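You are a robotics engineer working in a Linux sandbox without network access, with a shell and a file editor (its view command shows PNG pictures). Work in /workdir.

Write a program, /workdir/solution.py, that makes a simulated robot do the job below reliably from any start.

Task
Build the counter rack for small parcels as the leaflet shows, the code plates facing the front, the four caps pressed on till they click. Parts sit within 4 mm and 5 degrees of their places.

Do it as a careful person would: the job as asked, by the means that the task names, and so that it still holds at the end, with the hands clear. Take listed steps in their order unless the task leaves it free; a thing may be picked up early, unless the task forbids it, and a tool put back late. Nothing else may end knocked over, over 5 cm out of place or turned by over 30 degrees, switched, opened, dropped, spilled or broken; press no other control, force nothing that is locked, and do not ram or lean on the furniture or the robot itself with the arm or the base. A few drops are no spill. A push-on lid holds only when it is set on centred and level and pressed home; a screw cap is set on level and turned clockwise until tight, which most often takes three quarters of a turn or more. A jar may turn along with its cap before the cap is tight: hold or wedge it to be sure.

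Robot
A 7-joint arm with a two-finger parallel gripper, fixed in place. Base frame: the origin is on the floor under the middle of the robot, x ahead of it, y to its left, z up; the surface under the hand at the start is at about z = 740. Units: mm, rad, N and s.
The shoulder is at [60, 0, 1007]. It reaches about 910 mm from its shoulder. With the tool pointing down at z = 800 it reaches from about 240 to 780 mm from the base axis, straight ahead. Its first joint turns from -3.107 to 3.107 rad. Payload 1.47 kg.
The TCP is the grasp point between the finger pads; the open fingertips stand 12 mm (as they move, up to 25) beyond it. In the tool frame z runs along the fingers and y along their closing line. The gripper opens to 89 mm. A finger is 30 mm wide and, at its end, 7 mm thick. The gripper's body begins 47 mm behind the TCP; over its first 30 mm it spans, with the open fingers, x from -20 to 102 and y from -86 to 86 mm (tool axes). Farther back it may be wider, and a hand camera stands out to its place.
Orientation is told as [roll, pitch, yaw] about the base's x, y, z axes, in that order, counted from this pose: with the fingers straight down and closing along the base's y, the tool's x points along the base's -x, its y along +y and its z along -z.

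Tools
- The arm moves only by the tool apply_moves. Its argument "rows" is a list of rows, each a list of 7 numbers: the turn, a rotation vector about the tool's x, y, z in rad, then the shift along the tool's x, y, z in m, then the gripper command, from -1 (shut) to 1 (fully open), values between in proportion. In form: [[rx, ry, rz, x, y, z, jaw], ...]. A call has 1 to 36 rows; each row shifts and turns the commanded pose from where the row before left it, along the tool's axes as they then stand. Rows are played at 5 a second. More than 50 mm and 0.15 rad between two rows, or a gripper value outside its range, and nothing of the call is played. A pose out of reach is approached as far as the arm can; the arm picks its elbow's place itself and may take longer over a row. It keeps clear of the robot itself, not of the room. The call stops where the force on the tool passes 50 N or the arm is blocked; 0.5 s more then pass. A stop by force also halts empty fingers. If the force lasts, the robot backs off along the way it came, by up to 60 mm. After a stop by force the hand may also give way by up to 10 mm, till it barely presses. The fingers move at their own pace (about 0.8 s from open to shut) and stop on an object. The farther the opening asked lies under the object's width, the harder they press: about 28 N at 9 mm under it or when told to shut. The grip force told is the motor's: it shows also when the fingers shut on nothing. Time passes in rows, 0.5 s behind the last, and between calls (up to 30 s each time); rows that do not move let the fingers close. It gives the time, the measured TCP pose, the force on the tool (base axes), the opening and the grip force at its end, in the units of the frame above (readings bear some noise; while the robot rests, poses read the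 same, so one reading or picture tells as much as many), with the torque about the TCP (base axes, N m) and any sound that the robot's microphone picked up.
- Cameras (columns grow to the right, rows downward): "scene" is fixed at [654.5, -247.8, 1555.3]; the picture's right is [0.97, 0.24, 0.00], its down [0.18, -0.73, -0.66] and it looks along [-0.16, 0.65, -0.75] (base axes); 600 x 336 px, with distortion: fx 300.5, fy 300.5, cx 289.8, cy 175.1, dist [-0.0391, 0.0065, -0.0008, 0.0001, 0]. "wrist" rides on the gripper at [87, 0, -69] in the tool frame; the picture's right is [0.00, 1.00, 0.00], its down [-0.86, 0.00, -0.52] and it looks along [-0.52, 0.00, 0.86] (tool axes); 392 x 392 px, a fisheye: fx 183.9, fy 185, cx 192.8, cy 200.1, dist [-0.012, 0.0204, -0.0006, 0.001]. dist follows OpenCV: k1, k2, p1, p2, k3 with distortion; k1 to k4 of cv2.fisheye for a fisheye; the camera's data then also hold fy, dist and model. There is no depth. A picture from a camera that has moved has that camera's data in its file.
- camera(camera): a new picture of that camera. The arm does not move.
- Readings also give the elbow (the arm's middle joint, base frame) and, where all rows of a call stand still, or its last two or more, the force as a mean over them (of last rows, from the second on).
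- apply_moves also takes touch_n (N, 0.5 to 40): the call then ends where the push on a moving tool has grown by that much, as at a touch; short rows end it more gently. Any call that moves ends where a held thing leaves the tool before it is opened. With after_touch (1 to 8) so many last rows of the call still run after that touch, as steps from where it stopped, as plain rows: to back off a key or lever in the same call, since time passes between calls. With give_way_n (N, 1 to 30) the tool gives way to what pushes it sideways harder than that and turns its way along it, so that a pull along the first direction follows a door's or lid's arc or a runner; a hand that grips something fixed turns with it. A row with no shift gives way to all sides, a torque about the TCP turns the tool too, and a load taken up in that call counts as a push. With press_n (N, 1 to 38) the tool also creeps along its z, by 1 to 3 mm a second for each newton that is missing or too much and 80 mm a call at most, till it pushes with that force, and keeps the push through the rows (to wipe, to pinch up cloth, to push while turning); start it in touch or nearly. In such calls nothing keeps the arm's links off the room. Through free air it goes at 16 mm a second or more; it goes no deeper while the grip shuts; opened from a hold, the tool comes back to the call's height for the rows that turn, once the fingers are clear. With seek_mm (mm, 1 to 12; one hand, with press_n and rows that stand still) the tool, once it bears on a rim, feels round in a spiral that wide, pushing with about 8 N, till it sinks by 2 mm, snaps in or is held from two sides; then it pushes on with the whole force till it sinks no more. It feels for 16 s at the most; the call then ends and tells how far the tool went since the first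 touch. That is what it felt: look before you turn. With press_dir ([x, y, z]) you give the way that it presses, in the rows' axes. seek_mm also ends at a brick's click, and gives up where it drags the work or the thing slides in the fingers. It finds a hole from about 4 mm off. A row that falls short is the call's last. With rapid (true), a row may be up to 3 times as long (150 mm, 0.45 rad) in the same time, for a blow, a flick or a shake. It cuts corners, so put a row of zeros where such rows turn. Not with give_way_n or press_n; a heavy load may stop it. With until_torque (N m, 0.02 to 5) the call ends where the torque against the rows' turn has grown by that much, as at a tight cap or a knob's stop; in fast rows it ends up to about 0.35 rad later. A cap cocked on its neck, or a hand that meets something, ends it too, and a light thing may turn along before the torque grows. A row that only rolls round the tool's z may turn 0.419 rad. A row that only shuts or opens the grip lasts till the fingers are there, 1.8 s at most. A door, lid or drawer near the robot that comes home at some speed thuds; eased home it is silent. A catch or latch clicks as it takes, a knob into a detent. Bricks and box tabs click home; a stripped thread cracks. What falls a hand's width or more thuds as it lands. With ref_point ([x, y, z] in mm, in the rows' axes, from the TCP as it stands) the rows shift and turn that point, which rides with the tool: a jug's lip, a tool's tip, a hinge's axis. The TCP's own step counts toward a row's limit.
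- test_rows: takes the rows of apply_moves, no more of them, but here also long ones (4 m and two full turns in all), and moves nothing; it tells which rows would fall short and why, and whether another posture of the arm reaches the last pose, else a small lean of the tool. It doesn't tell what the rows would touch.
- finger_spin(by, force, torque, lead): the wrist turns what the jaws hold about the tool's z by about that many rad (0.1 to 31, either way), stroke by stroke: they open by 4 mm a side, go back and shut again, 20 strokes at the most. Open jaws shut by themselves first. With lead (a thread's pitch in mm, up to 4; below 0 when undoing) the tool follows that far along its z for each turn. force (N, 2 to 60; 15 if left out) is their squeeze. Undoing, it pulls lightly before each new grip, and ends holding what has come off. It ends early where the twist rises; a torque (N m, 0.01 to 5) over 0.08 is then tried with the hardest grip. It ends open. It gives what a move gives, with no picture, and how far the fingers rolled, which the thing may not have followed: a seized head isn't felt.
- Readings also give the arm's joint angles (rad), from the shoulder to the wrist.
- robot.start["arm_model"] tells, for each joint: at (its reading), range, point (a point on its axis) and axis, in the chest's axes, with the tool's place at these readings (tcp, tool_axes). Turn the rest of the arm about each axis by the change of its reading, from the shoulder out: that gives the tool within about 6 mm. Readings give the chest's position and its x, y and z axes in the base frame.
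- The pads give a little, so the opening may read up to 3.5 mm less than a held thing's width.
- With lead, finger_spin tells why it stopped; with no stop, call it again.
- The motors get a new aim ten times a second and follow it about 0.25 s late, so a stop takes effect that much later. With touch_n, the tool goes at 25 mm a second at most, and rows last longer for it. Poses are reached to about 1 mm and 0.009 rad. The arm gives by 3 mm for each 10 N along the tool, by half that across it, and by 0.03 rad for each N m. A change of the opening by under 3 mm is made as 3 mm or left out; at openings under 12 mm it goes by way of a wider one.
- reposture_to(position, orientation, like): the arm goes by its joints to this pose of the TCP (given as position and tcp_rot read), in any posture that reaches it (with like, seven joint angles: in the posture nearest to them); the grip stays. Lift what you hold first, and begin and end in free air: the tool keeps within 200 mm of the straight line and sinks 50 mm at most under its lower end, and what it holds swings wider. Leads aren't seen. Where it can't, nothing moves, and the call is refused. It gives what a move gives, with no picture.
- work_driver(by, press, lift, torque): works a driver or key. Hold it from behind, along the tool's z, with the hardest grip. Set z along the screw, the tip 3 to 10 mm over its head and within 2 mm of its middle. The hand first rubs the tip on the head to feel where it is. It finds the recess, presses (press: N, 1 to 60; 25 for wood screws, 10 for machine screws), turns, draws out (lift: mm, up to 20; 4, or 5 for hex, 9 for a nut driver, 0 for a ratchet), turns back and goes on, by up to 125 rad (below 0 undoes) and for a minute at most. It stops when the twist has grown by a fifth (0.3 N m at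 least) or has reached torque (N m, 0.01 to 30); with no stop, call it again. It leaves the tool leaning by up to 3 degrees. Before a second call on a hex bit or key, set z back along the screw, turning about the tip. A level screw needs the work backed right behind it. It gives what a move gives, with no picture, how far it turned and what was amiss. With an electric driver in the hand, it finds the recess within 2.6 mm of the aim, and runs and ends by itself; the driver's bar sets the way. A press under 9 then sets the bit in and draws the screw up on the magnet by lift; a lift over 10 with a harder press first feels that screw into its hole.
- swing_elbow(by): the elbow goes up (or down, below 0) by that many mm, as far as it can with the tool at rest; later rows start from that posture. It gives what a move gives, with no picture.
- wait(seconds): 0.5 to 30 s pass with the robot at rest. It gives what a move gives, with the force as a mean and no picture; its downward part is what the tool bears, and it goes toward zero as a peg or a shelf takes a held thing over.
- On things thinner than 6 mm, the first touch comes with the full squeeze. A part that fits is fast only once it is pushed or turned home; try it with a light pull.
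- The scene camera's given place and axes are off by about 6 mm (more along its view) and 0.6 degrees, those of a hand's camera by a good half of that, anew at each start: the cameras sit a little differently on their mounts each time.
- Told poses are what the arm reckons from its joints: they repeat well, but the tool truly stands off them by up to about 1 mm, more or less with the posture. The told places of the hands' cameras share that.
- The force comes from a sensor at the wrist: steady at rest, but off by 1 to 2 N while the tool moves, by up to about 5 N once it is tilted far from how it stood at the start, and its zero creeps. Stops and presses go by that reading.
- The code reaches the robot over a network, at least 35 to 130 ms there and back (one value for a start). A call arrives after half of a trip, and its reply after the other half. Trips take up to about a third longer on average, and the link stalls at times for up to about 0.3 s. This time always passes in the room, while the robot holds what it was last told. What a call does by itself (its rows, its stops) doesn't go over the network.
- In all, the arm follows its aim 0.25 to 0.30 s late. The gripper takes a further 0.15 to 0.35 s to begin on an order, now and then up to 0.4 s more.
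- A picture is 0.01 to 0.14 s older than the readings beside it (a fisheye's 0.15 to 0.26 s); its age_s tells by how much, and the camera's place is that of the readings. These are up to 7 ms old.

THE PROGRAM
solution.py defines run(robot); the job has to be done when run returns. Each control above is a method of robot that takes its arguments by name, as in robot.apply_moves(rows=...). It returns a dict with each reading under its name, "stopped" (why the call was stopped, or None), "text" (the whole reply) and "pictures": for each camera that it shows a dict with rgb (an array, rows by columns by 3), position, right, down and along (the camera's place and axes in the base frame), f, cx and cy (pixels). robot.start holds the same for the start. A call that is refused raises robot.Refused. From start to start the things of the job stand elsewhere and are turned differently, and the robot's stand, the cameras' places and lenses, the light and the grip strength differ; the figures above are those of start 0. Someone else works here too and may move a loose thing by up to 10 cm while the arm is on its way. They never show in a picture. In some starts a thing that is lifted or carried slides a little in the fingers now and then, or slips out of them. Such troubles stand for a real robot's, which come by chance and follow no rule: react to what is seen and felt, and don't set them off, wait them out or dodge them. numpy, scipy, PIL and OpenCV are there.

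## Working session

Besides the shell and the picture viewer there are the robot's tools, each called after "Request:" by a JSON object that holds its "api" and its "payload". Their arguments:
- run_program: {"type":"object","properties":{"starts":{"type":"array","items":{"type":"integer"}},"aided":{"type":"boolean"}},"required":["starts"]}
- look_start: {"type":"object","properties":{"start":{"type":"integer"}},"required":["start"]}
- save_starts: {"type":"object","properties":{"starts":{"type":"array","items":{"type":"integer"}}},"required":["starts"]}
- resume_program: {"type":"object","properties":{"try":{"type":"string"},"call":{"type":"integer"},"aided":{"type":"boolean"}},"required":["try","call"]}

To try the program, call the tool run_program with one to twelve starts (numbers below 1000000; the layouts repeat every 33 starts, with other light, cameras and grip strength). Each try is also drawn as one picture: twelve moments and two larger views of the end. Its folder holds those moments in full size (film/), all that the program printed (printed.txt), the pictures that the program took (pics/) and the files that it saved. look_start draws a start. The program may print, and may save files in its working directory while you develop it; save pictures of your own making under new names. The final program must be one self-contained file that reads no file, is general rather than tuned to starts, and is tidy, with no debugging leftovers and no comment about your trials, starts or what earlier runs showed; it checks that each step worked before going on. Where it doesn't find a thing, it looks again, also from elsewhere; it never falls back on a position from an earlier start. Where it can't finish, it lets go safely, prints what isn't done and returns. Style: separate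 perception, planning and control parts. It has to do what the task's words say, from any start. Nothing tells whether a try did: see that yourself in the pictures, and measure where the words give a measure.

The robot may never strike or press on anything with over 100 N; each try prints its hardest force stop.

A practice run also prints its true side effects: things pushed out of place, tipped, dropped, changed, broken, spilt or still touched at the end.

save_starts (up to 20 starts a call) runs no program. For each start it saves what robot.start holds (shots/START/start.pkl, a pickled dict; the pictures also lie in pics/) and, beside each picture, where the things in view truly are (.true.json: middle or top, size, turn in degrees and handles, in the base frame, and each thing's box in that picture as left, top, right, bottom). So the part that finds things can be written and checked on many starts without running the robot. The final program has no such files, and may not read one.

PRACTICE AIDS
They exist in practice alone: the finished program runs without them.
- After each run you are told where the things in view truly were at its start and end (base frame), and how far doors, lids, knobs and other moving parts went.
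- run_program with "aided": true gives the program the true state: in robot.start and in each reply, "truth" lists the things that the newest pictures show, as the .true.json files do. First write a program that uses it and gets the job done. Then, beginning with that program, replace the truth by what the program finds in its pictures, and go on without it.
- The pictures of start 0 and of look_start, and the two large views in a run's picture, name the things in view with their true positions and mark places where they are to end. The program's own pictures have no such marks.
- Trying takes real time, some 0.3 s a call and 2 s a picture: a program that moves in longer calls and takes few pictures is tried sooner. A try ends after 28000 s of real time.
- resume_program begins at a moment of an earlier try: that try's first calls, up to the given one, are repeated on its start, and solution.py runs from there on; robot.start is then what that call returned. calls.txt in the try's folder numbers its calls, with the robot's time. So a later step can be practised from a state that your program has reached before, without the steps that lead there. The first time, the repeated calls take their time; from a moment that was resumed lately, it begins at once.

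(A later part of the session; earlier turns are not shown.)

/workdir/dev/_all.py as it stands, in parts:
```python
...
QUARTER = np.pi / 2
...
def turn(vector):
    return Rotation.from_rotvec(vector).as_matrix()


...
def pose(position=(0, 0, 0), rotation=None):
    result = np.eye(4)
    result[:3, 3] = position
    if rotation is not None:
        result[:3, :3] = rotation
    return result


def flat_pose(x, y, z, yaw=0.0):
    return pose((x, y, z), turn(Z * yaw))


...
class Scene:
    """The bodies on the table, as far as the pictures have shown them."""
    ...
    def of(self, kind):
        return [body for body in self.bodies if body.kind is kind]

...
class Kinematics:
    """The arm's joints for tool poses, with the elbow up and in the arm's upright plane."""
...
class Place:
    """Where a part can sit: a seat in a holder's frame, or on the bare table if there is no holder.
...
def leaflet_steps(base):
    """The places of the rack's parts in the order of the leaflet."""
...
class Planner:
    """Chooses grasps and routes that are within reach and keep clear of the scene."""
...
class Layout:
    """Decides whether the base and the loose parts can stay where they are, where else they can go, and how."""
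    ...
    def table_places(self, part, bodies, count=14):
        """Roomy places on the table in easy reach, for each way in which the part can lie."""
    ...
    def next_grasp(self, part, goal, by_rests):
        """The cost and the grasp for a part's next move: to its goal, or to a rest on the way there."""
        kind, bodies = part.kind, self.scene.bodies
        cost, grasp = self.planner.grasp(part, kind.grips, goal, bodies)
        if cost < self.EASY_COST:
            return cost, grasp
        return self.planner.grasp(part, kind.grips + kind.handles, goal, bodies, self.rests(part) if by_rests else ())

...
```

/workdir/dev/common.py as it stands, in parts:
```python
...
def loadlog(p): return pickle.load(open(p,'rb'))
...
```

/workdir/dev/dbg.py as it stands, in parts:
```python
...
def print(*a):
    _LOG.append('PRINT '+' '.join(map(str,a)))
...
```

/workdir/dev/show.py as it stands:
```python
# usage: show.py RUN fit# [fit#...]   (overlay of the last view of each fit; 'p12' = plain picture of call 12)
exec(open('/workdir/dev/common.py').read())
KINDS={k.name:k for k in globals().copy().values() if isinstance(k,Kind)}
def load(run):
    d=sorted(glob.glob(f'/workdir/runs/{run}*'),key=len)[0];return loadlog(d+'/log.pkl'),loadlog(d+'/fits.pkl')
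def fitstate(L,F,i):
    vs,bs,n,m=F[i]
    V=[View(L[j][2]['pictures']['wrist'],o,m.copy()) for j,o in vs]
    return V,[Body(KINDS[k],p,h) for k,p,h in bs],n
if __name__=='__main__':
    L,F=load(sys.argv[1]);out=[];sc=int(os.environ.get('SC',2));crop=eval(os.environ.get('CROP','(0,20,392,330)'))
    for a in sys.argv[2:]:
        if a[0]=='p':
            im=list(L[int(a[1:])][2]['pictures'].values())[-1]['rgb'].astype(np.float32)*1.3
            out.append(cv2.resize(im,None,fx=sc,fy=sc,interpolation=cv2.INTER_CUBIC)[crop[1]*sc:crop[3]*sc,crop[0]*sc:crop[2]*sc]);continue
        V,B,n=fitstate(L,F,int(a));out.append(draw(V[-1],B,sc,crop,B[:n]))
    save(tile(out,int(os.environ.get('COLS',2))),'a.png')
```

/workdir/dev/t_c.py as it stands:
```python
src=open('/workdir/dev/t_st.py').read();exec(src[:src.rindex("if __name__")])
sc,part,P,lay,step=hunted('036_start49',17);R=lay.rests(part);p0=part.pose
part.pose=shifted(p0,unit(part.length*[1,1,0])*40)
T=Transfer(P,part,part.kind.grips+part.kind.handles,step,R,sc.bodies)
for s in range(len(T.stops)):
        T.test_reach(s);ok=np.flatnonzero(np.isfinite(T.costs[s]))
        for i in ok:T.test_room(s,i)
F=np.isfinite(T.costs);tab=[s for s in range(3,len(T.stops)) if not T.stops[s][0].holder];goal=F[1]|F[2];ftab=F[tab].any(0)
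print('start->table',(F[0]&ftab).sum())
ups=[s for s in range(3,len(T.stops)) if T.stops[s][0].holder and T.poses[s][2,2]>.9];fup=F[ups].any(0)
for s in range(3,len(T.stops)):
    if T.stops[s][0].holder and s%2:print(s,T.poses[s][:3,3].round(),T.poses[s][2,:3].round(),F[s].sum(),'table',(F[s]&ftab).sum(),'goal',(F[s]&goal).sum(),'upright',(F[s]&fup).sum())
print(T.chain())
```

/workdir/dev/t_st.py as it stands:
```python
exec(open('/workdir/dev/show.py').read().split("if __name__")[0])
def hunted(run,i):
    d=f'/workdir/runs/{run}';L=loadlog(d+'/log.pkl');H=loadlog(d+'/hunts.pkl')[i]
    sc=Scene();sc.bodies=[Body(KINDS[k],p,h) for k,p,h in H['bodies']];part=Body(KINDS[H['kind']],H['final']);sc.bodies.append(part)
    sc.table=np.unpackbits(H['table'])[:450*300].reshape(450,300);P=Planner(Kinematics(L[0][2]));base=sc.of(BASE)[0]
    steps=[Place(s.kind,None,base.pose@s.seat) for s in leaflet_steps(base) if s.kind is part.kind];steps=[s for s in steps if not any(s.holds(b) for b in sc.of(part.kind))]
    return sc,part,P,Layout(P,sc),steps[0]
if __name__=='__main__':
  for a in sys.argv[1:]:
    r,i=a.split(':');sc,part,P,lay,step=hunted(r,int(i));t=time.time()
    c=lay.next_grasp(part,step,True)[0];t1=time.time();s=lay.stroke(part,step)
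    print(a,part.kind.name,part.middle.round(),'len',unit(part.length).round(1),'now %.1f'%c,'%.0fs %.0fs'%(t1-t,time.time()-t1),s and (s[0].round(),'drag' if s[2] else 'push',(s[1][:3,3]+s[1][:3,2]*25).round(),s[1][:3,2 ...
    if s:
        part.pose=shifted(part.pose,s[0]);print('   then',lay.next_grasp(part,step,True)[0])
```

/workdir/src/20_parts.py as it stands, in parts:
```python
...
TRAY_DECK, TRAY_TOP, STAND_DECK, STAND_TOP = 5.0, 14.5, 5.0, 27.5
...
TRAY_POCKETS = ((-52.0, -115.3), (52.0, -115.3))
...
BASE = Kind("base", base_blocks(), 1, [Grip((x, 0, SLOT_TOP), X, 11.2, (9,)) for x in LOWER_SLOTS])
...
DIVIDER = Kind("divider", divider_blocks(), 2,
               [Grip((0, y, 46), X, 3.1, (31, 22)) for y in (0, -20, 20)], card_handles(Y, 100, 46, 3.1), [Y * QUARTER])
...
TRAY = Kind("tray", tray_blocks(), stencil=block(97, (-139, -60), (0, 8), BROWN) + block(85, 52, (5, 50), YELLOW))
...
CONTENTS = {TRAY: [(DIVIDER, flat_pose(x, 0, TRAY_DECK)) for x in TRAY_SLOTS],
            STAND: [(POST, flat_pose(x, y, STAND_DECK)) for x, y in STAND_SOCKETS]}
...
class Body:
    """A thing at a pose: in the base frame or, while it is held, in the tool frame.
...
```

```bash
cd /workdir; python - <<'E'
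import sys; sys.path.insert(0,'/workdir/dev'); from ed import sub
sub('65','''            stances = [np.eye(4)] + [pose((0, 23 * side, 50), turn(X * QUARTER * side)) for side in (-1, 1)]
            places = [Place(DIVIDER, tray, seat @ stance, depth) for _, seat in CONTENTS[TRAY] for stance in stances]
''','''            slots = [seat for _, seat in CONTENTS[TRAY]]
            on_end = [seat @ pose((0, 23 * side, 50), turn(X * QUARTER * side)) for side in (-1, 1)
                      for seat in slots + [flat_pose(x, y, TRAY_DECK, QUARTER) for x, y in TRAY_POCKETS]]
            places = [Place(DIVIDER, tray, seat, depth) for seat in slots + on_end]
''')
E
grep -n "TRAY_POCKETS\b" src/20_parts.py; grep -n "def tray_blocks" -A8 src/20_parts.py; python dev/t_c.py | tail -6
cat > dev/t_audit.py <<'E'
exec(open('/workdir/dev/show.py').read().split("if __name__")[0])
def states_by_layout():
    out={}
    for d in sorted(glob.glob('/workdir/runs/0[23]*_start*')):
        if not os.path.exists(d+'/states.pkl'):continue
        try:S=loadlog(d+'/states.pkl')
        except Exception:continue
        K={}
        for k,v in S.items():
            if v.get('surveyed'):K.setdefault(sum(i is not None for i,_ in v['steps']),v)
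        lay=int(d.split('start')[1])%33
        if all(n in K for n in range(1,19)) and len(K[1]['bodies'])>=23:out[lay]=(d,K)
    return out
def world(d,S):
    sc=Scene();B=sc.bodies=[Body(KINDS[n],p) for n,p,_ in S['bodies']]
    for b,(_,_,c) in zip(B,S['bodies']):b.carrier=None if c is None else B[c]
    steps=leaflet_steps(sc.of(BASE)[0])
    for t,(i,y) in zip(steps,S['steps']):t.part,t.symmetry=(None if i is None else B[i]),y
    sc.table=np.unpackbits(S['table'])[:np.prod(S['shape'])].reshape(S['shape'])
    P=Planner(Kinematics(loadlog('/workdir/shots/%d/start.pkl'%(int(d.split('start')[1])%33))));return sc,steps,P,Layout(P,sc)
if __name__=='__main__':
    W=states_by_layout();print(sorted(W));stages=eval(sys.argv[2])
    for l in sorted(W)[int(sys.argv[1])::2]:
        row=[]
        for n in stages:
            sc,steps,P,lay=world(W[l][0],W[l][1][n]);step=steps[n];part=[b for b in sc.of(step.kind) if b.carrier is not sc.of(BASE)[0]][0];part.carrier=None
            pl=lay.table_places(part,sc.bodies,1);cs=[]
            for p in pl:
                part.pose=p.target;cs.append('%.0f'%lay.next_grasp(part,step,True)[0])
            row.append(f"{n}{step.kind.name[:2]} "+'/'.join(cs))
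        print(l,'; '.join(row),flush=True)
E
(timeout 560 python dev/t_audit.py 0 "(1,3,12,13)" > dev/o0.txt 2>&1 & timeout 560 python dev/t_audit.py 1 "(1,3,12,13)" > dev/o1.txt 2>&1; wait); cat dev/o0.txt dev/o1.txt
```

```text
31:TRAY_POCKETS = ((-52.0, -115.3), (52.0, -115.3))
99:    for x, y in TRAY_POCKETS:
95:def tray_blocks():
96-    blocks = block(97.6, (-139.5, 60), (0, TRAY_DECK), BROWN)
97-    for x in TRAY_SLOTS:
98-        blocks += tube(x, 0, (3.6, 53.5), 2.2, (TRAY_DECK, TRAY_TOP), BROWN)
99-    for x, y in TRAY_POCKETS:
100-        blocks += tube(x, y, (35, 4.2), 2.2, (TRAY_DECK, TRAY_TOP), BROWN)
101-    return blocks
102-
103-
31 [701. 167. 795.] [-0.  1. -0.] 121 table 0 goal 36 upright 62
33 [729. 138. 795.] [-0.  1. -0.] 115 table 0 goal 36 upright 62
35 [757. 110. 795.] [-0.  1. -0.] 128 table 0 goal 37 upright 63
37 [550. 122. 795.] [ 0.  1. -0.] 111 table 13 goal 12 upright 23
39 [623.  49. 795.] [ 0.  1. -0.] 104 table 18 goal 0 upright 0
(np.float64(25.53529486427292), [(0, np.int64(475), np.int64(48)), (np.int64(48), np.int64(376), np.int64(38)), (np.int64(38), np.int64(10), np.int64(11)), (np.int64(11), np.int64(5), np.int64(1))])
[0, 1, 2, 4, 5, 6, 7, 8, 10, 11, 13, 14, 15, 16, 17, 18, 19, 20, 24, 26, 27, 29, 32]
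0 1di 17; 3di 19; 12di 18; 13di 18
2 1di 17; 3di 16; 12di 17; 13di 17
5 1di 18; 3di 18; 12di 18; 13di 18
7 1di 17; 3di 18; 12di 17; 13di 17
10 1di 19; 3di 16; 12di 18; 13di 17
13 1di 17; 3di 19; 12di 17; 13di 18
15 1di 18; 3di 19; 12di 20; 13di 18
17 1di 19; 3di 19; 12di 19; 13di 21
19 1di 16; 3di 16; 12di 17; 13di 17
24 1di 17; 3di 18; 12di 20; 13di 18
27 1di 20; 3di 18; 12di 20; 13di 17
32 1di 16; 3di 16; 12di 17; 13di 16
[0, 1, 2, 4, 5, 6, 7, 8, 10, 11, 13, 14, 15, 16, 17, 18, 19, 20, 24, 26, 27, 29, 32]
1 1di 18; 3di 21; 12di 18; 13di 18
4 1di 19; 3di 18; 12di 18; 13di 18
6 1di 17; 3di 15; 12di 16; 13di 16
8 1di 19; 3di 16; 12di 17; 13di 16
11 1di 16; 3di 18; 12di 17; 13di 18
14 1di 20; 3di 22; 12di 17; 13di 18
16 1di 19; 3di 18; 12di 20; 13di 20
18 1di 16; 3di 15; 12di 17; 13di 16
20 1di 16; 3di 16; 12di 16; 13di 17
26 1di 18; 3di 15; 12di 18; 13di 17
29 1di 18; 3di 19; 12di 19; 13di 18
```

```bash
cd /workdir; (timeout 575 python dev/t_audit.py 0 "(7,8,9,11,14,18)" > dev/o0.txt 2>&1 & timeout 575 python dev/t_audit.py 1 "(7,8,9,11,14,18)" > dev/o1.txt 2>&1; wait); tail -n +2 dev/o0.txt; tail -n +2 dev/o1.txt
```

```text
0 7po 13; 8re 3/20/30/17; 9fr 4/21/31/18; 11pu 19/19; 14wi 3/16; 18ca 3/7/16
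2 7po 13; 8re 4/21/30/17; 9fr 3/21/29/18; 11pu 18/10; 14wi 3/15; 18ca 4/12/16
5 7po 13; 8re 4/21/31/17; 9fr 4/21/36/18; 11pu 21/20; 14wi 4/17; 18ca 4/8/16
7 7po 13; 8re 4/21/32/18; 9fr 4/21/34/18; 11pu 15/20; 14wi 4/17; 18ca 4/8/17
10 7po 12; 8re 4/20/29/17; 9fr 3/21/41/18; 11pu 19/17; 14wi 3/16; 18ca 3/8/17
13 7po 12; 8re 3/21/36/17; 9fr 4/21/32/18; 11pu 14/11; 14wi 3/15; 18ca 3/7/16
15 7po 7; 8re 3/21/35/18; 9fr 4/21/30/18; 11pu 19/14; 14wi 3/16; 18ca 3/7/16
17 7po 12; 8re 3/16/28/15; 9fr 4/20/36/18; 11pu 14/11; 14wi 3/16; 18ca 3/7/16
19 7po 12; 8re 3/20/39/20; 9fr 4/21/38/20; 11pu 14/14; 14wi 3/16; 18ca 3/7/16
24 7po 12; 8re 4/22/34/17; 9fr 3/21/34/18; 11pu 18/19; 14wi 3/16; 18ca 3/8/17
27 7po 9; 8re 4/20/30/17; 9fr 4/16/30/18; 11pu 18/8; 14wi 3/16; 18ca 4/7/16
32 7po 8; 8re 4/20/35/17; 9fr 4/20/35/18; 11pu 18/12; 14wi 4/16; 18ca 4/7/16
1 7po 14; 8re 4/21/35/17; 9fr 4/21/31/18; 11pu 19/12; 14wi 4/17; 18ca 4/12/20
4 7po 12; 8re 3/20/31/17; 9fr 4/21/41/22; 11pu 19/19; 14wi 3/15; 18ca 3/7/16
6 7po 12; 8re 4/20/29/17; 9fr 3/20/28/16; 11pu 19/19; 14wi 4/20; 18ca 3/8/16
8 7po 12; 8re 4/22/32/19; 9fr 4/21/31/19; 11pu 18/12; 14wi 5/18; 18ca 4/7/16
11 7po 13; 8re 4/21/30/18; 9fr 3/20/35/20; 11pu 20/14; 14wi 4/22; 18ca 4/9/17
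14 7po 8; 8re 3/19/31/17; 9fr 3/21/36/18; 11pu 13/13; 14wi 4/16; 18ca 4/8/17
16 7po 13; 8re 4/22/36/17; 9fr 4/22/36/22; 11pu 19/19; 14wi 3/15; 18ca 3/7/16
18 7po 8; 8re 3/16/30/16; 9fr 4/20/30/17; 11pu 19/10; 14wi 3/15; 18ca 3/7/17
20 7po 13; 8re 4/21/35/19; 9fr 3/20/34/17; 11pu 14/14; 14wi 3/16; 18ca 3/8/17
26 7po 7; 8re 3/21/36/20; 9fr 4/21/35/17; 11pu 18/10; 14wi 3/15; 18ca 3/7/16
29 7po 7; 8re 3/21/37/18; 9fr 4/21/35/19; 11pu 19/19; 14wi 3/15; 18ca 4/7/16
```

```bash
cd /workdir; ls; wc -l src/*; dev/mk.sh; python dev/lint.py; cat dev/mk.sh; cat dev/drop.py
```

```text
dev
pics
runs
shots
solution.py
src
src_v1
start0
   196 src/10_geometry.py
   260 src/20_parts.py
   185 src/30_camera.py
   148 src/35_fit.py
   115 src/40_search.py
   168 src/42_hunt.py
   189 src/45_scene.py
    61 src/50_kinematics.py
    60 src/55_steps.py
   327 src/60_planner.py
   168 src/65_layout.py
   104 src/70_arm.py
   516 src/80_job.py
  2497 total
UNUSED G run
attrs never read set()
unknown attrs {'start', 'uniform', 'default_rng', 'reposture_to', 'Refused', 'apply_moves', 'permutation', 'swing_elbow', 'choice'}
unused local candidates score
unused local candidates score
long [968]
#!/bin/bash
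# usage: mk.sh [extra dev files]
cd /workdir; cat src/*.py "$@" > solution.py

# ---- forced drops (practice only) ----
_DROP=globals().get('_DROP',dict(p=0.35,kinds=None,seed=0))
_D=dict(armed=False,seen=set())
_travel=Job.travel
def _trav(s,goal,room=None):
    n=len(s.open_steps)
    if s.held and s.grasp.place in s.steps and n not in _D['seen']:
        _D['seen'].add(n)
        rng=_D.setdefault('rng',np.random.default_rng(int(abs(s.base.pose[0,3])/7)+_DROP['seed']))
        if rng.random()<_DROP['p'] and (not _DROP['kinds'] or any(k in s.held.kind.name for k in _DROP['kinds'])):_D['armed']=True
    try:return _travel(s,goal,room)
    finally:_D['armed']=False
Job.travel=_trav
_ga=_Rec.__getattr__
def _ga2(s,name):
    f=_ga(s,name)
    if name!='apply_moves' or not _D['armed']:return f
    def call(rows,**kw):
        _D['armed']=False;j=_G['job'];k=int(_D['rng'].integers(0,max(1,len(rows)-3)))
        rows=[list(r) for r in rows[:k+3]]
        for r in rows[k:]:r[6]=float(np.clip(2*(j.grasp.grip.width+10)/89-1,-1,1))
        f(rows=rows,**kw);r=dict(f(rows=[[0]*6+[rows[-1][6]]]*2+[[0]*6+[-1]]*5))
        r['stopped']='the held thing left the tool';_p('FORCED DROP',j.held.kind.name,np.array(r['position']))
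        return r
    return call
_Rec.__getattr__=_ga2
```

```bash
cd /workdir; cat src/80_job.py
```

```text
# ======================================================================================
# Control: the job
# ======================================================================================


class Trouble(Exception):
    """A step did not go as planned."""


class Job:
    """Builds the rack, step by step."""

    TURNS_PER_STEP = 24
    SURE_MERIT, FAIR_MERIT = 0.75, 0.5

    def __init__(self, robot):
        self.arm = Arm(robot)
        self.planner = Planner(Kinematics(robot.start))
        self.scene = Scene()
        self.layout = Layout(self.planner, self.scene)
        self.steps, self.strays = [], []
        self.held = self.grasp = None
        self.plates_read = self.parts_found = self.surveyed = False
        self.overviews = self.missed_grips = self.failed_puts = 0

    @property
    def base(self):
        return self.scene.of(BASE)[0]

    @property
    def open_steps(self):
        return [step for step in self.steps if not step.part]

    # ---- moving -------------------------------------------------------------------------

    def hand_points(self, sag=0.0):
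        """Points all over the hand and what it holds, also as that would hang after a slide."""
        points = hand_shape(round(max(self.arm.opening, self.arm.jaw))).skin
        if not self.held:
            return points
        held = apply(self.held.pose, self.held.shape.skin)
        return np.r_[points, held, held - sag * self.arm.aim[2, :3]]

    def let_go(self):
        """Notes that the held part no longer rides with the hand, and returns it."""
        part, self.held = self.held, None
        part.pose, part.held = self.arm.tool @ part.pose, False
        return part

    def feel(self, tools, **options):
        """Moves, and makes sure that the part is still in the hand; returns why the arm stopped, or None."""
        stopped = self.arm.follow(tools, **options)
        if self.held and (self.arm.opening < self.grasp.grip.width / 2 or "left the tool" in (stopped or "")):
            lost = self.let_go()
            self.scene.lose(lost)
            self.arm.set_jaw(self.grasp.opening)
            self.arm.follow([shifted(self.arm.aim, Z * 50)], step=12)
            raise Trouble(f"the {lost.kind.name} slipped out of the fingers")
        return stopped

    def move(self, tools, **options):
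        stopped = self.feel(tools, **options)
        if stopped:
            raise Trouble(f"the arm was stopped: {stopped}")

    def way_to(self, goal, room):
        """The poses that lead to the goal, or to that much room over it.

        A held part goes high enough to slide in the fingers, unless that takes it close to the table's edge.
        """
        inland, ways = self.layout.room([]) if self.held else None, []
        for sag in (min(self.grasp.depth, 25), 0) if self.held else (0,):
            points = self.hand_points(sag)
            end = Relief(self.scene.bodies, room).lifted(goal, points, room) if room else goal
            legs = self.planner.route(self.arm.aim, end, self.scene.bodies, points, inland)
            if legs is not None:
                ways.append([tool for leg in legs for tool in leg + leg[-1:]] or [end])
        if not ways:
            raise Trouble("there is no free way for the arm")
        return max(ways, key=lambda way: min(inland(np.array(way)[:, :3, 3]).min() // 40, 3) if inland else 0)

    def straighten(self):
        """Takes the hand up into free air, without turning it if it will not turn, and the arm into its usual posture."""
        arm, planner = self.arm, self.planner
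        for radius, yaw in ((460, 0), (560, 0), (460, 1.2), (460, -1.2), (360, 0)):
            high = planner.tools([planner.state(arm.aim)[0], radius, 1090, np.pi + yaw, 0, 0])[0]
            if self.feel(self.way_to(high, 80)):
                self.feel([shifted(arm.aim, Z * max(0, 1130 - arm.aim[2, 3]))], step=20)
            goal = shifted(high, Z * max(0, (arm.tool - high)[2, 3]))
            if arm.tool[2, 3] > 1040 and arm.take_posture(goal, planner.kinematics.solve([goal])[0][0]):
                return

    def travel(self, goal, room=None):
        """Goes to the goal; once more, from its usual posture, if the arm turns over or falls short on the way."""
        arm, stopped = self.arm, None
        for _ in range(2):
            if arm.elbow_aside and not arm.turned_over:
                arm.raise_elbow()
            if arm.turned_over or stopped:
                self.straighten()
            stopped = self.feel(self.way_to(goal, room))
            if stopped != OUT_OF_REACH and (stopped or not arm.turned_over):
                break
        if stopped:
            raise Trouble(f"the arm was stopped: {stopped}")

    def look_from(self, tool, room=None):
        self.travel(tool, room)
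        return self.arm.look()

    def look_from_each(self, tools, room, least):
        """Pictures from as many of the poses as the arm can get to."""
        views = []
        for tool in tools:
            with contextlib.suppress(Trouble):
                views.append(self.look_from(tool, room))
        if len(views) < least:
            raise Trouble("the arm cannot get a view")
        return views

    def look_round(self, point, height):
        """Pictures of a point from four sides, with the hand at least that high."""
        bearing, radius = self.planner.state(pose(point, FINGERS_DOWN))[:2]
        states = [[bearing, np.clip(radius, 320, 620), height, np.pi + yaw, 0, 0] for yaw in (-2.3, -0.8, 0.8, 2.3)]
        return self.look_from_each(self.planner.tools(states), 22, 2)

    def back_off(self):
        """Takes the hand, or what it holds, straight out of whatever it is near."""
        arm = self.arm
        if not self.held and self.grasp and arm.jaw == 0:
            arm.set_jaw(self.grasp.opening)
        way = Z if self.held else -arm.aim[:3, 2]
        lift = np.clip(8 - Relief(self.scene.bodies, 4).clearance(arm.aim, self.hand_points()), 0, 110 if self.held else 50)
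        self.feel([shifted(arm.aim, way * lift)], step=10)

    # ---- finding ------------------------------------------------------------------------

    def overview(self):
        """Pictures straight down from an arc over the table; each overview takes another arc than the last."""
        radius, height, lead = ((500, 1150, 0), (560, 1140, -8), (460, 1170, -16))[self.overviews % 3]
        self.overviews += 1
        bearings = np.radians(np.array([-28, 2, 32, 60, 88]) + lead)
        if self.planner.kinematics.bearing(self.arm.aim) > bearings[2]:
            bearings = bearings[::-1]
        tools = self.planner.tools([[bearing, radius, height, np.pi / 2, 0.54, 0] for bearing in bearings])
        return self.look_from_each(tools @ pose(-CAMERA_MOUNT[:3, 3]), None, 4)

    def survey(self):
        """Finds everything on the table afresh."""
        scene = self.scene
        if not self.held:
            self.arm.jaw = MAX_OPENING
        views = self.overview()
        if not self.steps:
            for kind in scene.find_holders(TopMap(views)):
                raise Trouble(f"the {kind.name} was not found")
            views += self.calibrate(views)
            self.steps = leaflet_steps(self.base)
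        top = TopMap(views, scene.table)
        scene.confirm_holders(top)
        if not self.plates_read:
            self.read_plates()
        if self.parts_found:
            scene.confirm_loose(top)
        else:
            scene.find_parts(top)
        self.parts_found = True
        for kind in scene.missing() if not self.held else ():
            self.hunt(kind, top)

    def calibrate(self, overview):
        """Looks at the base from all round to learn the camera's mount and which side is the front."""
        base, around = self.base, self.scene.without(self.base)
        views = self.look_round(base.middle, 860)
        calibrate(views + nearest_views(overview, base), around, base)
        sides = [Body(BASE, base.pose @ side) for side in (np.eye(4), HALF_TURN)]
        base.pose = max(sides, key=lambda side: fit(views, around, [Freedom([side], STANDING)])[0]).pose
        calibrate(views + nearest_views(overview, base), around, base)
        if min(fit([view], around, [Freedom([Body(BASE, base.pose)], SETTLED)])[0] for view in views) < GOOD_SHARE:
            self.arm.mount[:] = 0
            raise Trouble("the base is not where it was seen")
        return views

    def read_plates(self):
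        """Looks at the faces of the code plates in the tray."""
        tray = self.scene.of(TRAY)[0]
        tools = [tray.pose @ flat_pose(0, TRAY_POCKETS[0][1], 130, yaw) @ pose(rotation=FINGERS_DOWN)
                 for yaw in (QUARTER, -QUARTER)]
        view = self.look_from(tools[self.planner.strain(tools).argmin()])
        if not (self.scene.track([view], tray) and self.scene.read_plates(view, tray)):
            raise Trouble("the code plates were not made out")
        self.plates_read = True

    def hunt(self, kind, top):
        """Looks for a part that may lie anywhere and anyhow, till a find is sure; else it takes the likeliest."""
        merit, part = 0, None
        for find in self.finds(kind, top):
            merit, part = max((merit, part), find, key=lambda entry: entry[0])
            if merit > self.SURE_MERIT:
                break
        if merit > self.FAIR_MERIT:
            self.scene.bodies.append(part)
            self.strays.append(part)

    def likely_poses(self, kind, top):
        """Where a part may well be: in a holder, in its place, under where it was last, or on a patch of its colour."""
        places = self.layout.holder_places(Body(kind, np.eye(4))) + self.open_steps[:1]
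        poses = [place.target for place in places if place.kind is kind]
        if kind in self.scene.last_seen:
            poses += self.layout.landings(self.scene.last_seen[kind])
        return poses + [at for lie in kind.lies for _, at in top.candidates(kind, kind.lying(lie), 2, self.scene.bodies)]

    def finds(self, kind, top):
        """Examines the places where a part seems to be: as seen from afar first, then from over where it was last."""
        scene, overview, views = self.scene, top.views, top.views
        last, likely, tried = scene.last_seen.get(kind, self.base), self.likely_poses(kind, top), []
        for radius in (220, 2000):
            for merit, guess in Hunt(views, kind, scene.bodies, scene.table).parts(last.middle, radius, likely)[:6]:
                if merit > 0.3 and all(np.linalg.norm(guess.middle - spot) > 40 for spot in tried):
                    tried.append(guess.middle)
                    yield self.examine(guess, last, overview, likely)
            views = overview + self.look_round(last.middle, 1010) if radius < 2000 else views

    def examine(self, guess, last, overview, likely):
        """Looks at a guessed part from all round; returns the merit and the part as it is then found."""
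        scene = self.scene
        scene.bodies.append(guess)
        try:
            views = self.look_round(guess.middle, guess.middle[2] + 95)
        finally:
            scene.bodies.remove(guess)
        hunt = Hunt(views + nearest_views(overview, guess), guess.kind, scene.bodies, scene.table)
        found = hunt.parts(guess.middle, guess.shape.size / 2 + 20, likely + [guess.pose])
        return hunt.right_way_round(found[0][1], last) if found else (0, None)

    # ---- taking a part ------------------------------------------------------------------

    def plan(self, part, goal):
        """The grasp for the next move of a part to its goal; a part that defies the fingers is slid elsewhere first."""
        grasp = self.layout.next_grasp(part, goal, goal in self.steps)[1]
        if (grasp is None or self.missed_grips > 2) and goal in self.steps and part.carrier is None:
            stroke, self.missed_grips = self.layout.stroke(part, goal), 0
            if stroke:
                self.slide(part, *stroke)
                self.doubt(part, "had to be slid")
        if grasp is None:
            raise Trouble(f"the {part.kind.name} cannot be gripped where it is")
        return grasp

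    def slide(self, part, shift, tool, on_top):
        """Draws a part along under the shut fingertips, or pushes it ahead of them."""
        arm = self.arm
        arm.jaw, self.grasp = 0, None
        self.travel(tool @ pose(-Z * Planner.HOVER))
        self.move([tool @ pose(-Z * 18)], step=15)
        touched = arm.follow([tool @ pose(Z * 8 * on_top)], step=3, touch_n=2 if on_top else 4)
        start, pressing = arm.tool, dict(press_n=3, press_dir=(-arm.aim[2, :3]).tolist()) if touched else {}
        arm.follow([shifted(arm.aim, shift)], step=4, touch_n=12 if touched else 6, **pressing)
        part.pose = shifted(part.pose, (arm.tool - start)[:3, 3] * [1, 1, 0])
        arm.aim = arm.tool
        arm.follow([arm.aim @ pose(-Z * Planner.HOVER)], step=12)

    def approach(self, part, goal):
        """Brings the open hand over the part and looks at it from there."""
        for _ in range(3):
            self.grasp, before = self.plan(part, goal), part.pose
            self.arm.jaw = self.grasp.opening
            view = self.look_from(self.grasp.withdrawn(part.pose, Planner.HOVER))
            if not self.scene.track([view], part):
                self.doubt(part, "is not where it was seen")
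            if part.kind in KIT:
                weigh_flips([view], self.scene.bodies, part)
            distance, angle = gap(before, part.pose)
            if distance < 5 and angle < 0.06:
                return
        self.doubt(part, "does not keep still")

    def doubt(self, part, what):
        """Gives up what was known of a part, so that it is looked for anew."""
        if part.kind in KIT:
            self.scene.lose(part)
        raise Trouble(f"the {part.kind.name} {what}")

    def grip(self, part, goal):
        """Shuts the fingers on the part; at the edges of a flat one they first feel for what it lies on."""
        self.approach(part, goal)
        arm, grasp, width = self.arm, self.grasp, self.grasp.grip.width
        tool = part.pose @ grasp.tool
        self.move([grasp.withdrawn(part.pose, 8)], step=20)
        free = not arm.follow([tool], step=5, touch_n=5) or gap(arm.tool, tool)[0] < 3.5
        if free and grasp.grip.on_edges:
            growth = fingertip_reach(width) - fingertip_reach(grasp.opening)
            slope = abs(tool[2, 1]) * (grasp.opening - width) / 2
            arm.follow([tool @ pose(Z * (growth + 4 - slope))], step=1, touch_n=3)
            arm.follow([arm.aim @ pose(Z * (slope - growth))], step=2)
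        if free:
            arm.set_jaw(0)
        if not (free and max(width - 4, width / 2) < arm.opening < width + 2.5):
            self.planner.failures.append(tool)
            self.missed_grips += 1
            arm.set_jaw(grasp.opening)
            arm.follow([grasp.withdrawn(part.pose, 25)], step=10)
            self.doubt(part, "did not come between the fingers")

    def take(self, part, goal):
        """Grips and lifts the part, and sets it back if it is caught or slides to the fingertips."""
        arm = self.arm
        self.grip(part, goal)
        lift = self.planner.rise(part.shape, part.pose, Relief(self.scene.without(part), 8)) + 4
        start = arm.aim
        part.pose = self.grasp.hold = self.grasp.between_pads(inverse(arm.tool) @ part.pose)
        part.held, part.carrier, self.held = True, None, part
        self.missed_grips = self.failed_puts = 0
        self.strays.append(part)
        caught = self.feel([shifted(start, Z * lift)], step=12, touch_n=10)
        slid = refine_held(arm.look(), self.scene.bodies, part, self.grasp)
        if caught or slid > 3 and bite_of(part, self.grasp, -arm.tool[2, :3]) < 6:
            self.planner.failures += [start] * bool(caught)
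            self.feel([start], step=5, touch_n=4)
            self.release(self.grasp.opening)
            self.doubt(part, "was caught" if caught else "slid in the fingers")

    def release(self, opening):
        """Opens the fingers and draws them back."""
        arm, grasp = self.arm, self.grasp
        if self.held:
            self.let_go()
        arm.set_jaw(opening)
        self.move([arm.aim @ pose(-Z * (grasp.depth + 25) / np.cos(grasp.tilt))], step=15)

    # ---- putting a part in a place ------------------------------------------------------

    def align(self, place, views):
        """Fits the holder and the held part in the pictures; returns the tool pose that seats the part."""
        part, bodies = self.held, self.scene.bodies
        if place.holder and not self.scene.track(views, place.holder, STANDING):
            raise Trouble(f"the {place.holder.kind.name} is not where it was seen")
        if place.supports:
            fit(views, bodies, [Freedom([support.part], SEATED) for support in place.supports])
        refine_held(views[-1], bodies, part, self.grasp)
        return place.target @ self.grasp.symmetry @ inverse(part.pose)

    def put(self, place):
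        """Brings the held part over a place by sight and lowers it by feel; one that will not go in may be foot up."""
        arm, part = self.arm, self.held
        seat = place.target @ self.grasp.symmetry
        goal, rise = seat @ inverse(part.pose), self.planner.rise(part.shape, seat, Relief(self.scene.bodies, 8))
        inward = goal[:3, 1] * -np.sign(goal[:2, 1] @ goal[:2, 3])
        asides = [shifted(goal, Z * rise + inward * distance) for distance in (30, -30, 0)]
        views = [self.look_from(asides[np.isfinite(self.planner.strain(asides)).argmax()], 12)]
        goal = self.align(place, views)
        self.move([shifted(goal, Z * max(rise, arm.aim[2, 3] - goal[2, 3]))], step=15)
        for offset in ((0, 0), (0, 0), (0, 1.2), (0, -1.2), (1.5, 0), (-1.5, 0)):
            self.feel([shifted(goal, Z * (place.entry + 6))], step=5, touch_n=4)
            goal = self.align(place, views + [arm.look()]) @ pose((*offset, 0))
            self.feel([shifted(goal, Z * (place.entry + 4))], step=5, touch_n=4)
            if self.lower(place, goal) or not place.holder:
                return
            self.move([shifted(arm.aim, Z * max(4, goal[2, 3] + place.entry + 6 - arm.aim[2, 3]))], step=10)
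        if place in self.steps:
            part.leads[1::2] -= 2
            raise Trouble(f"the {part.kind.name} does not go into its place")
        self.lower(place, goal)

    def lower(self, place, goal):
        """Lowers the held part by feel; returns whether it went in, allowing for a slide in the fingers."""
        arm = self.arm
        arm.heard = ""
        for force, pace in ((3, 4), (12, 2)):
            self.feel([shifted(goal, -Z * 7)], step=pace, touch_n=force)
            height = arm.tool[2, 3] - goal[2, 3]
            if height < 2 or height > place.entry - 1.5:
                break
        inside = height < np.clip(place.entry - 3, 3.5, max(3.5, self.grasp.depth))
        if inside and place.kind is CAP and place.holder and "snap" not in arm.heard:
            self.feel([shifted(goal, -Z * 25)], step=2, touch_n=22)
        return inside

    def check(self, place, part):
        """Looks whether the part that was let go sits in its place."""
        part.pose, view = place.target @ self.grasp.symmetry, self.arm.look()
        if place in self.steps:
            rack = Freedom([self.base] + self.scene.load(self.base), SETTLED)
            seen = fit([view], self.scene.bodies, [Freedom([part], SEATED), rack])[0] > 0.3 and place.holds(part)
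        else:
            part.carrier = place.holder
            seen = self.scene.track([view], part)
        if not seen:
            self.doubt(part, "does not sit where it was put")
        if part.leads[1:].min() < 0.5:
            weigh_flips(self.look_round(part.middle, part.middle[2] + 95), self.scene.bodies, part)

    def deliver(self):
        """Leaves the held part in the place that its grasp leads to."""
        part, place = self.held, self.grasp.place
        self.failed_puts += 1
        self.put(place)
        self.release(self.grasp.release)
        self.check(place, part)

    def park(self):
        """Leaves the held part wherever it can rest, to be looked at anew."""
        part, rests = self.held, self.layout.rests(Body(self.held.kind, self.arm.tool @ self.held.pose))
        self.planner.redirect(self.grasp, rests, self.scene.bodies)
        self.deliver()
        self.doubt(part, "was put by")

    def press(self, step, cap):
        """Presses a cap that sits on its post with the shut fingertips, till it clicks or proves to be home."""
        arm = self.arm
        self.grasp = grasp = self.planner.grasp(cap, CAP_TOP, step, self.scene.bodies)[1]
        if grasp is None:
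            raise Trouble("the cap cannot be reached")
        arm.jaw, arm.heard, home = 0, "", step.target @ step.nearest_symmetry(cap)
        self.travel(grasp.withdrawn(home, 20))
        self.feel([shifted(home @ grasp.tool, Z * 12), shifted(home @ grasp.tool, -Z * 15)], step=2, touch_n=24)
        height = (arm.tool - home @ grasp.tool)[2, 3]
        self.move([shifted(arm.aim, Z * 30)], step=10)
        if "snap" not in arm.heard and abs(height) > 2:
            self.doubt(cap, "does not click home")

    # ---- making room --------------------------------------------------------------------

    def set_aside(self, part, seat, later):
        """Moves a part to a free place, if there is one, from which it can be taken to its seat when its turn comes."""
        place = self.layout.free_place(part, seat, later)
        if place:
            self.take(part, place)
            self.deliver()

    def make_room(self):
        """Draws the base into easy reach, and sets aside what would be out of reach when its turn comes."""
        base = self.base
        at, blocking = self.layout.base_place(base)
        goal = Place(BASE, None, at)
        if at is not base.pose and self.planner.grasp(base, BASE.grips, goal, self.scene.bodies)[1]:
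            for part in blocking:
                self.set_aside(part, *self.layout.turns(self.steps, base, at)[part])
            self.grip(base, goal)
            self.move([self.arm.aim, shifted(self.arm.aim, np.r_[(at - base.pose)[:2, 3], 0])], step=4)
            self.scene.move(base, at)
            self.release(self.grasp.release)
            if not self.scene.track([self.arm.look()], base):
                raise Trouble("the base is not where it was drawn")
        for part in self.layout.turns(self.steps, base, base.pose):
            seat, later = self.layout.turns(self.steps, base, base.pose)[part]
            if part.kind is not self.open_steps[0].kind and self.layout.awkward(part, seat, later):
                self.set_aside(part, seat, later)

    # ---- the whole job ------------------------------------------------------------------

    def choose(self, step):
        """The part for a step: one that has been handled or has strayed, or else the easiest to take."""
        spare = [part for part in self.scene.of(step.kind) if part.carrier is not self.base]
        if not spare or step.kind in self.scene.missing() and step.kind in self.scene.last_seen:
            raise Trouble(f"a {step.kind.name} was not found")
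        strays = [part for part in spare if part in self.strays]
        return strays[-1] if strays else min(
            spare, key=lambda part: np.linalg.norm(part.middle - self.base.middle) / 500
            + self.planner.grasp(part, part.kind.grips, step, self.scene.bodies)[0])

    def advance(self, step):
        """Makes one move towards a step; the step is done when its part sits in its place."""
        part = self.held or self.choose(step)
        self.arm.heard = ""
        if self.held and self.failed_puts > 1:
            self.park()
        elif self.held or not step.holds(part):
            if not self.held:
                self.take(part, step)
            self.deliver()
        if part.kind is step.kind and step.holds(part):
            if part.kind is CAP and "snap" not in self.arm.heard:
                self.press(step, part)
            step.part, step.symmetry, part.carrier = part, step.nearest_symmetry(part), self.base

    def build(self):
        """Works through the steps; after any trouble it backs off, looks at everything again and goes on."""
        turns = collections.Counter()
        while (self.open_steps or not self.steps) and turns[len(self.open_steps)] < self.TURNS_PER_STEP:
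            turns[len(self.open_steps)] += 1
            try:
                if not self.surveyed:
                    self.back_off()
                    self.survey()
                    if not self.held:
                        self.make_room()
                    self.surveyed = True
                self.advance(self.open_steps[0])
            except (Trouble, self.arm.robot.Refused) as trouble:
                print(f"Looking again: {trouble}.")
                self.surveyed = False

    def finish(self):
        """Leaves the hand empty and clear of the rack, and tells how far the job got."""
        for action in (self.back_off, lambda: self.held and self.park(), self.set_down, self.back_off,
                       lambda: self.travel(self.planner.tools([0.7, 380, 1080, np.pi, 0, 0])[0])):
            with contextlib.suppress(Trouble, self.arm.robot.Refused):
                action()
        if self.steps and not self.open_steps:
            print("The rack is built.")
        else:
            print("Not fitted: " + (", ".join(step.kind.name for step in self.open_steps) or "any part") + ".")

    def set_down(self):
        """Lowers what the hand still holds onto whatever is under it, and lets go."""
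        if self.held:
            self.feel([shifted(self.arm.aim, Z * (TABLE_Z - self.arm.aim[2, 3]))], step=5, touch_n=4)
            self.release(self.grasp.opening)


def run(robot):
    job = Job(robot)
    job.build()
    job.finish()
```

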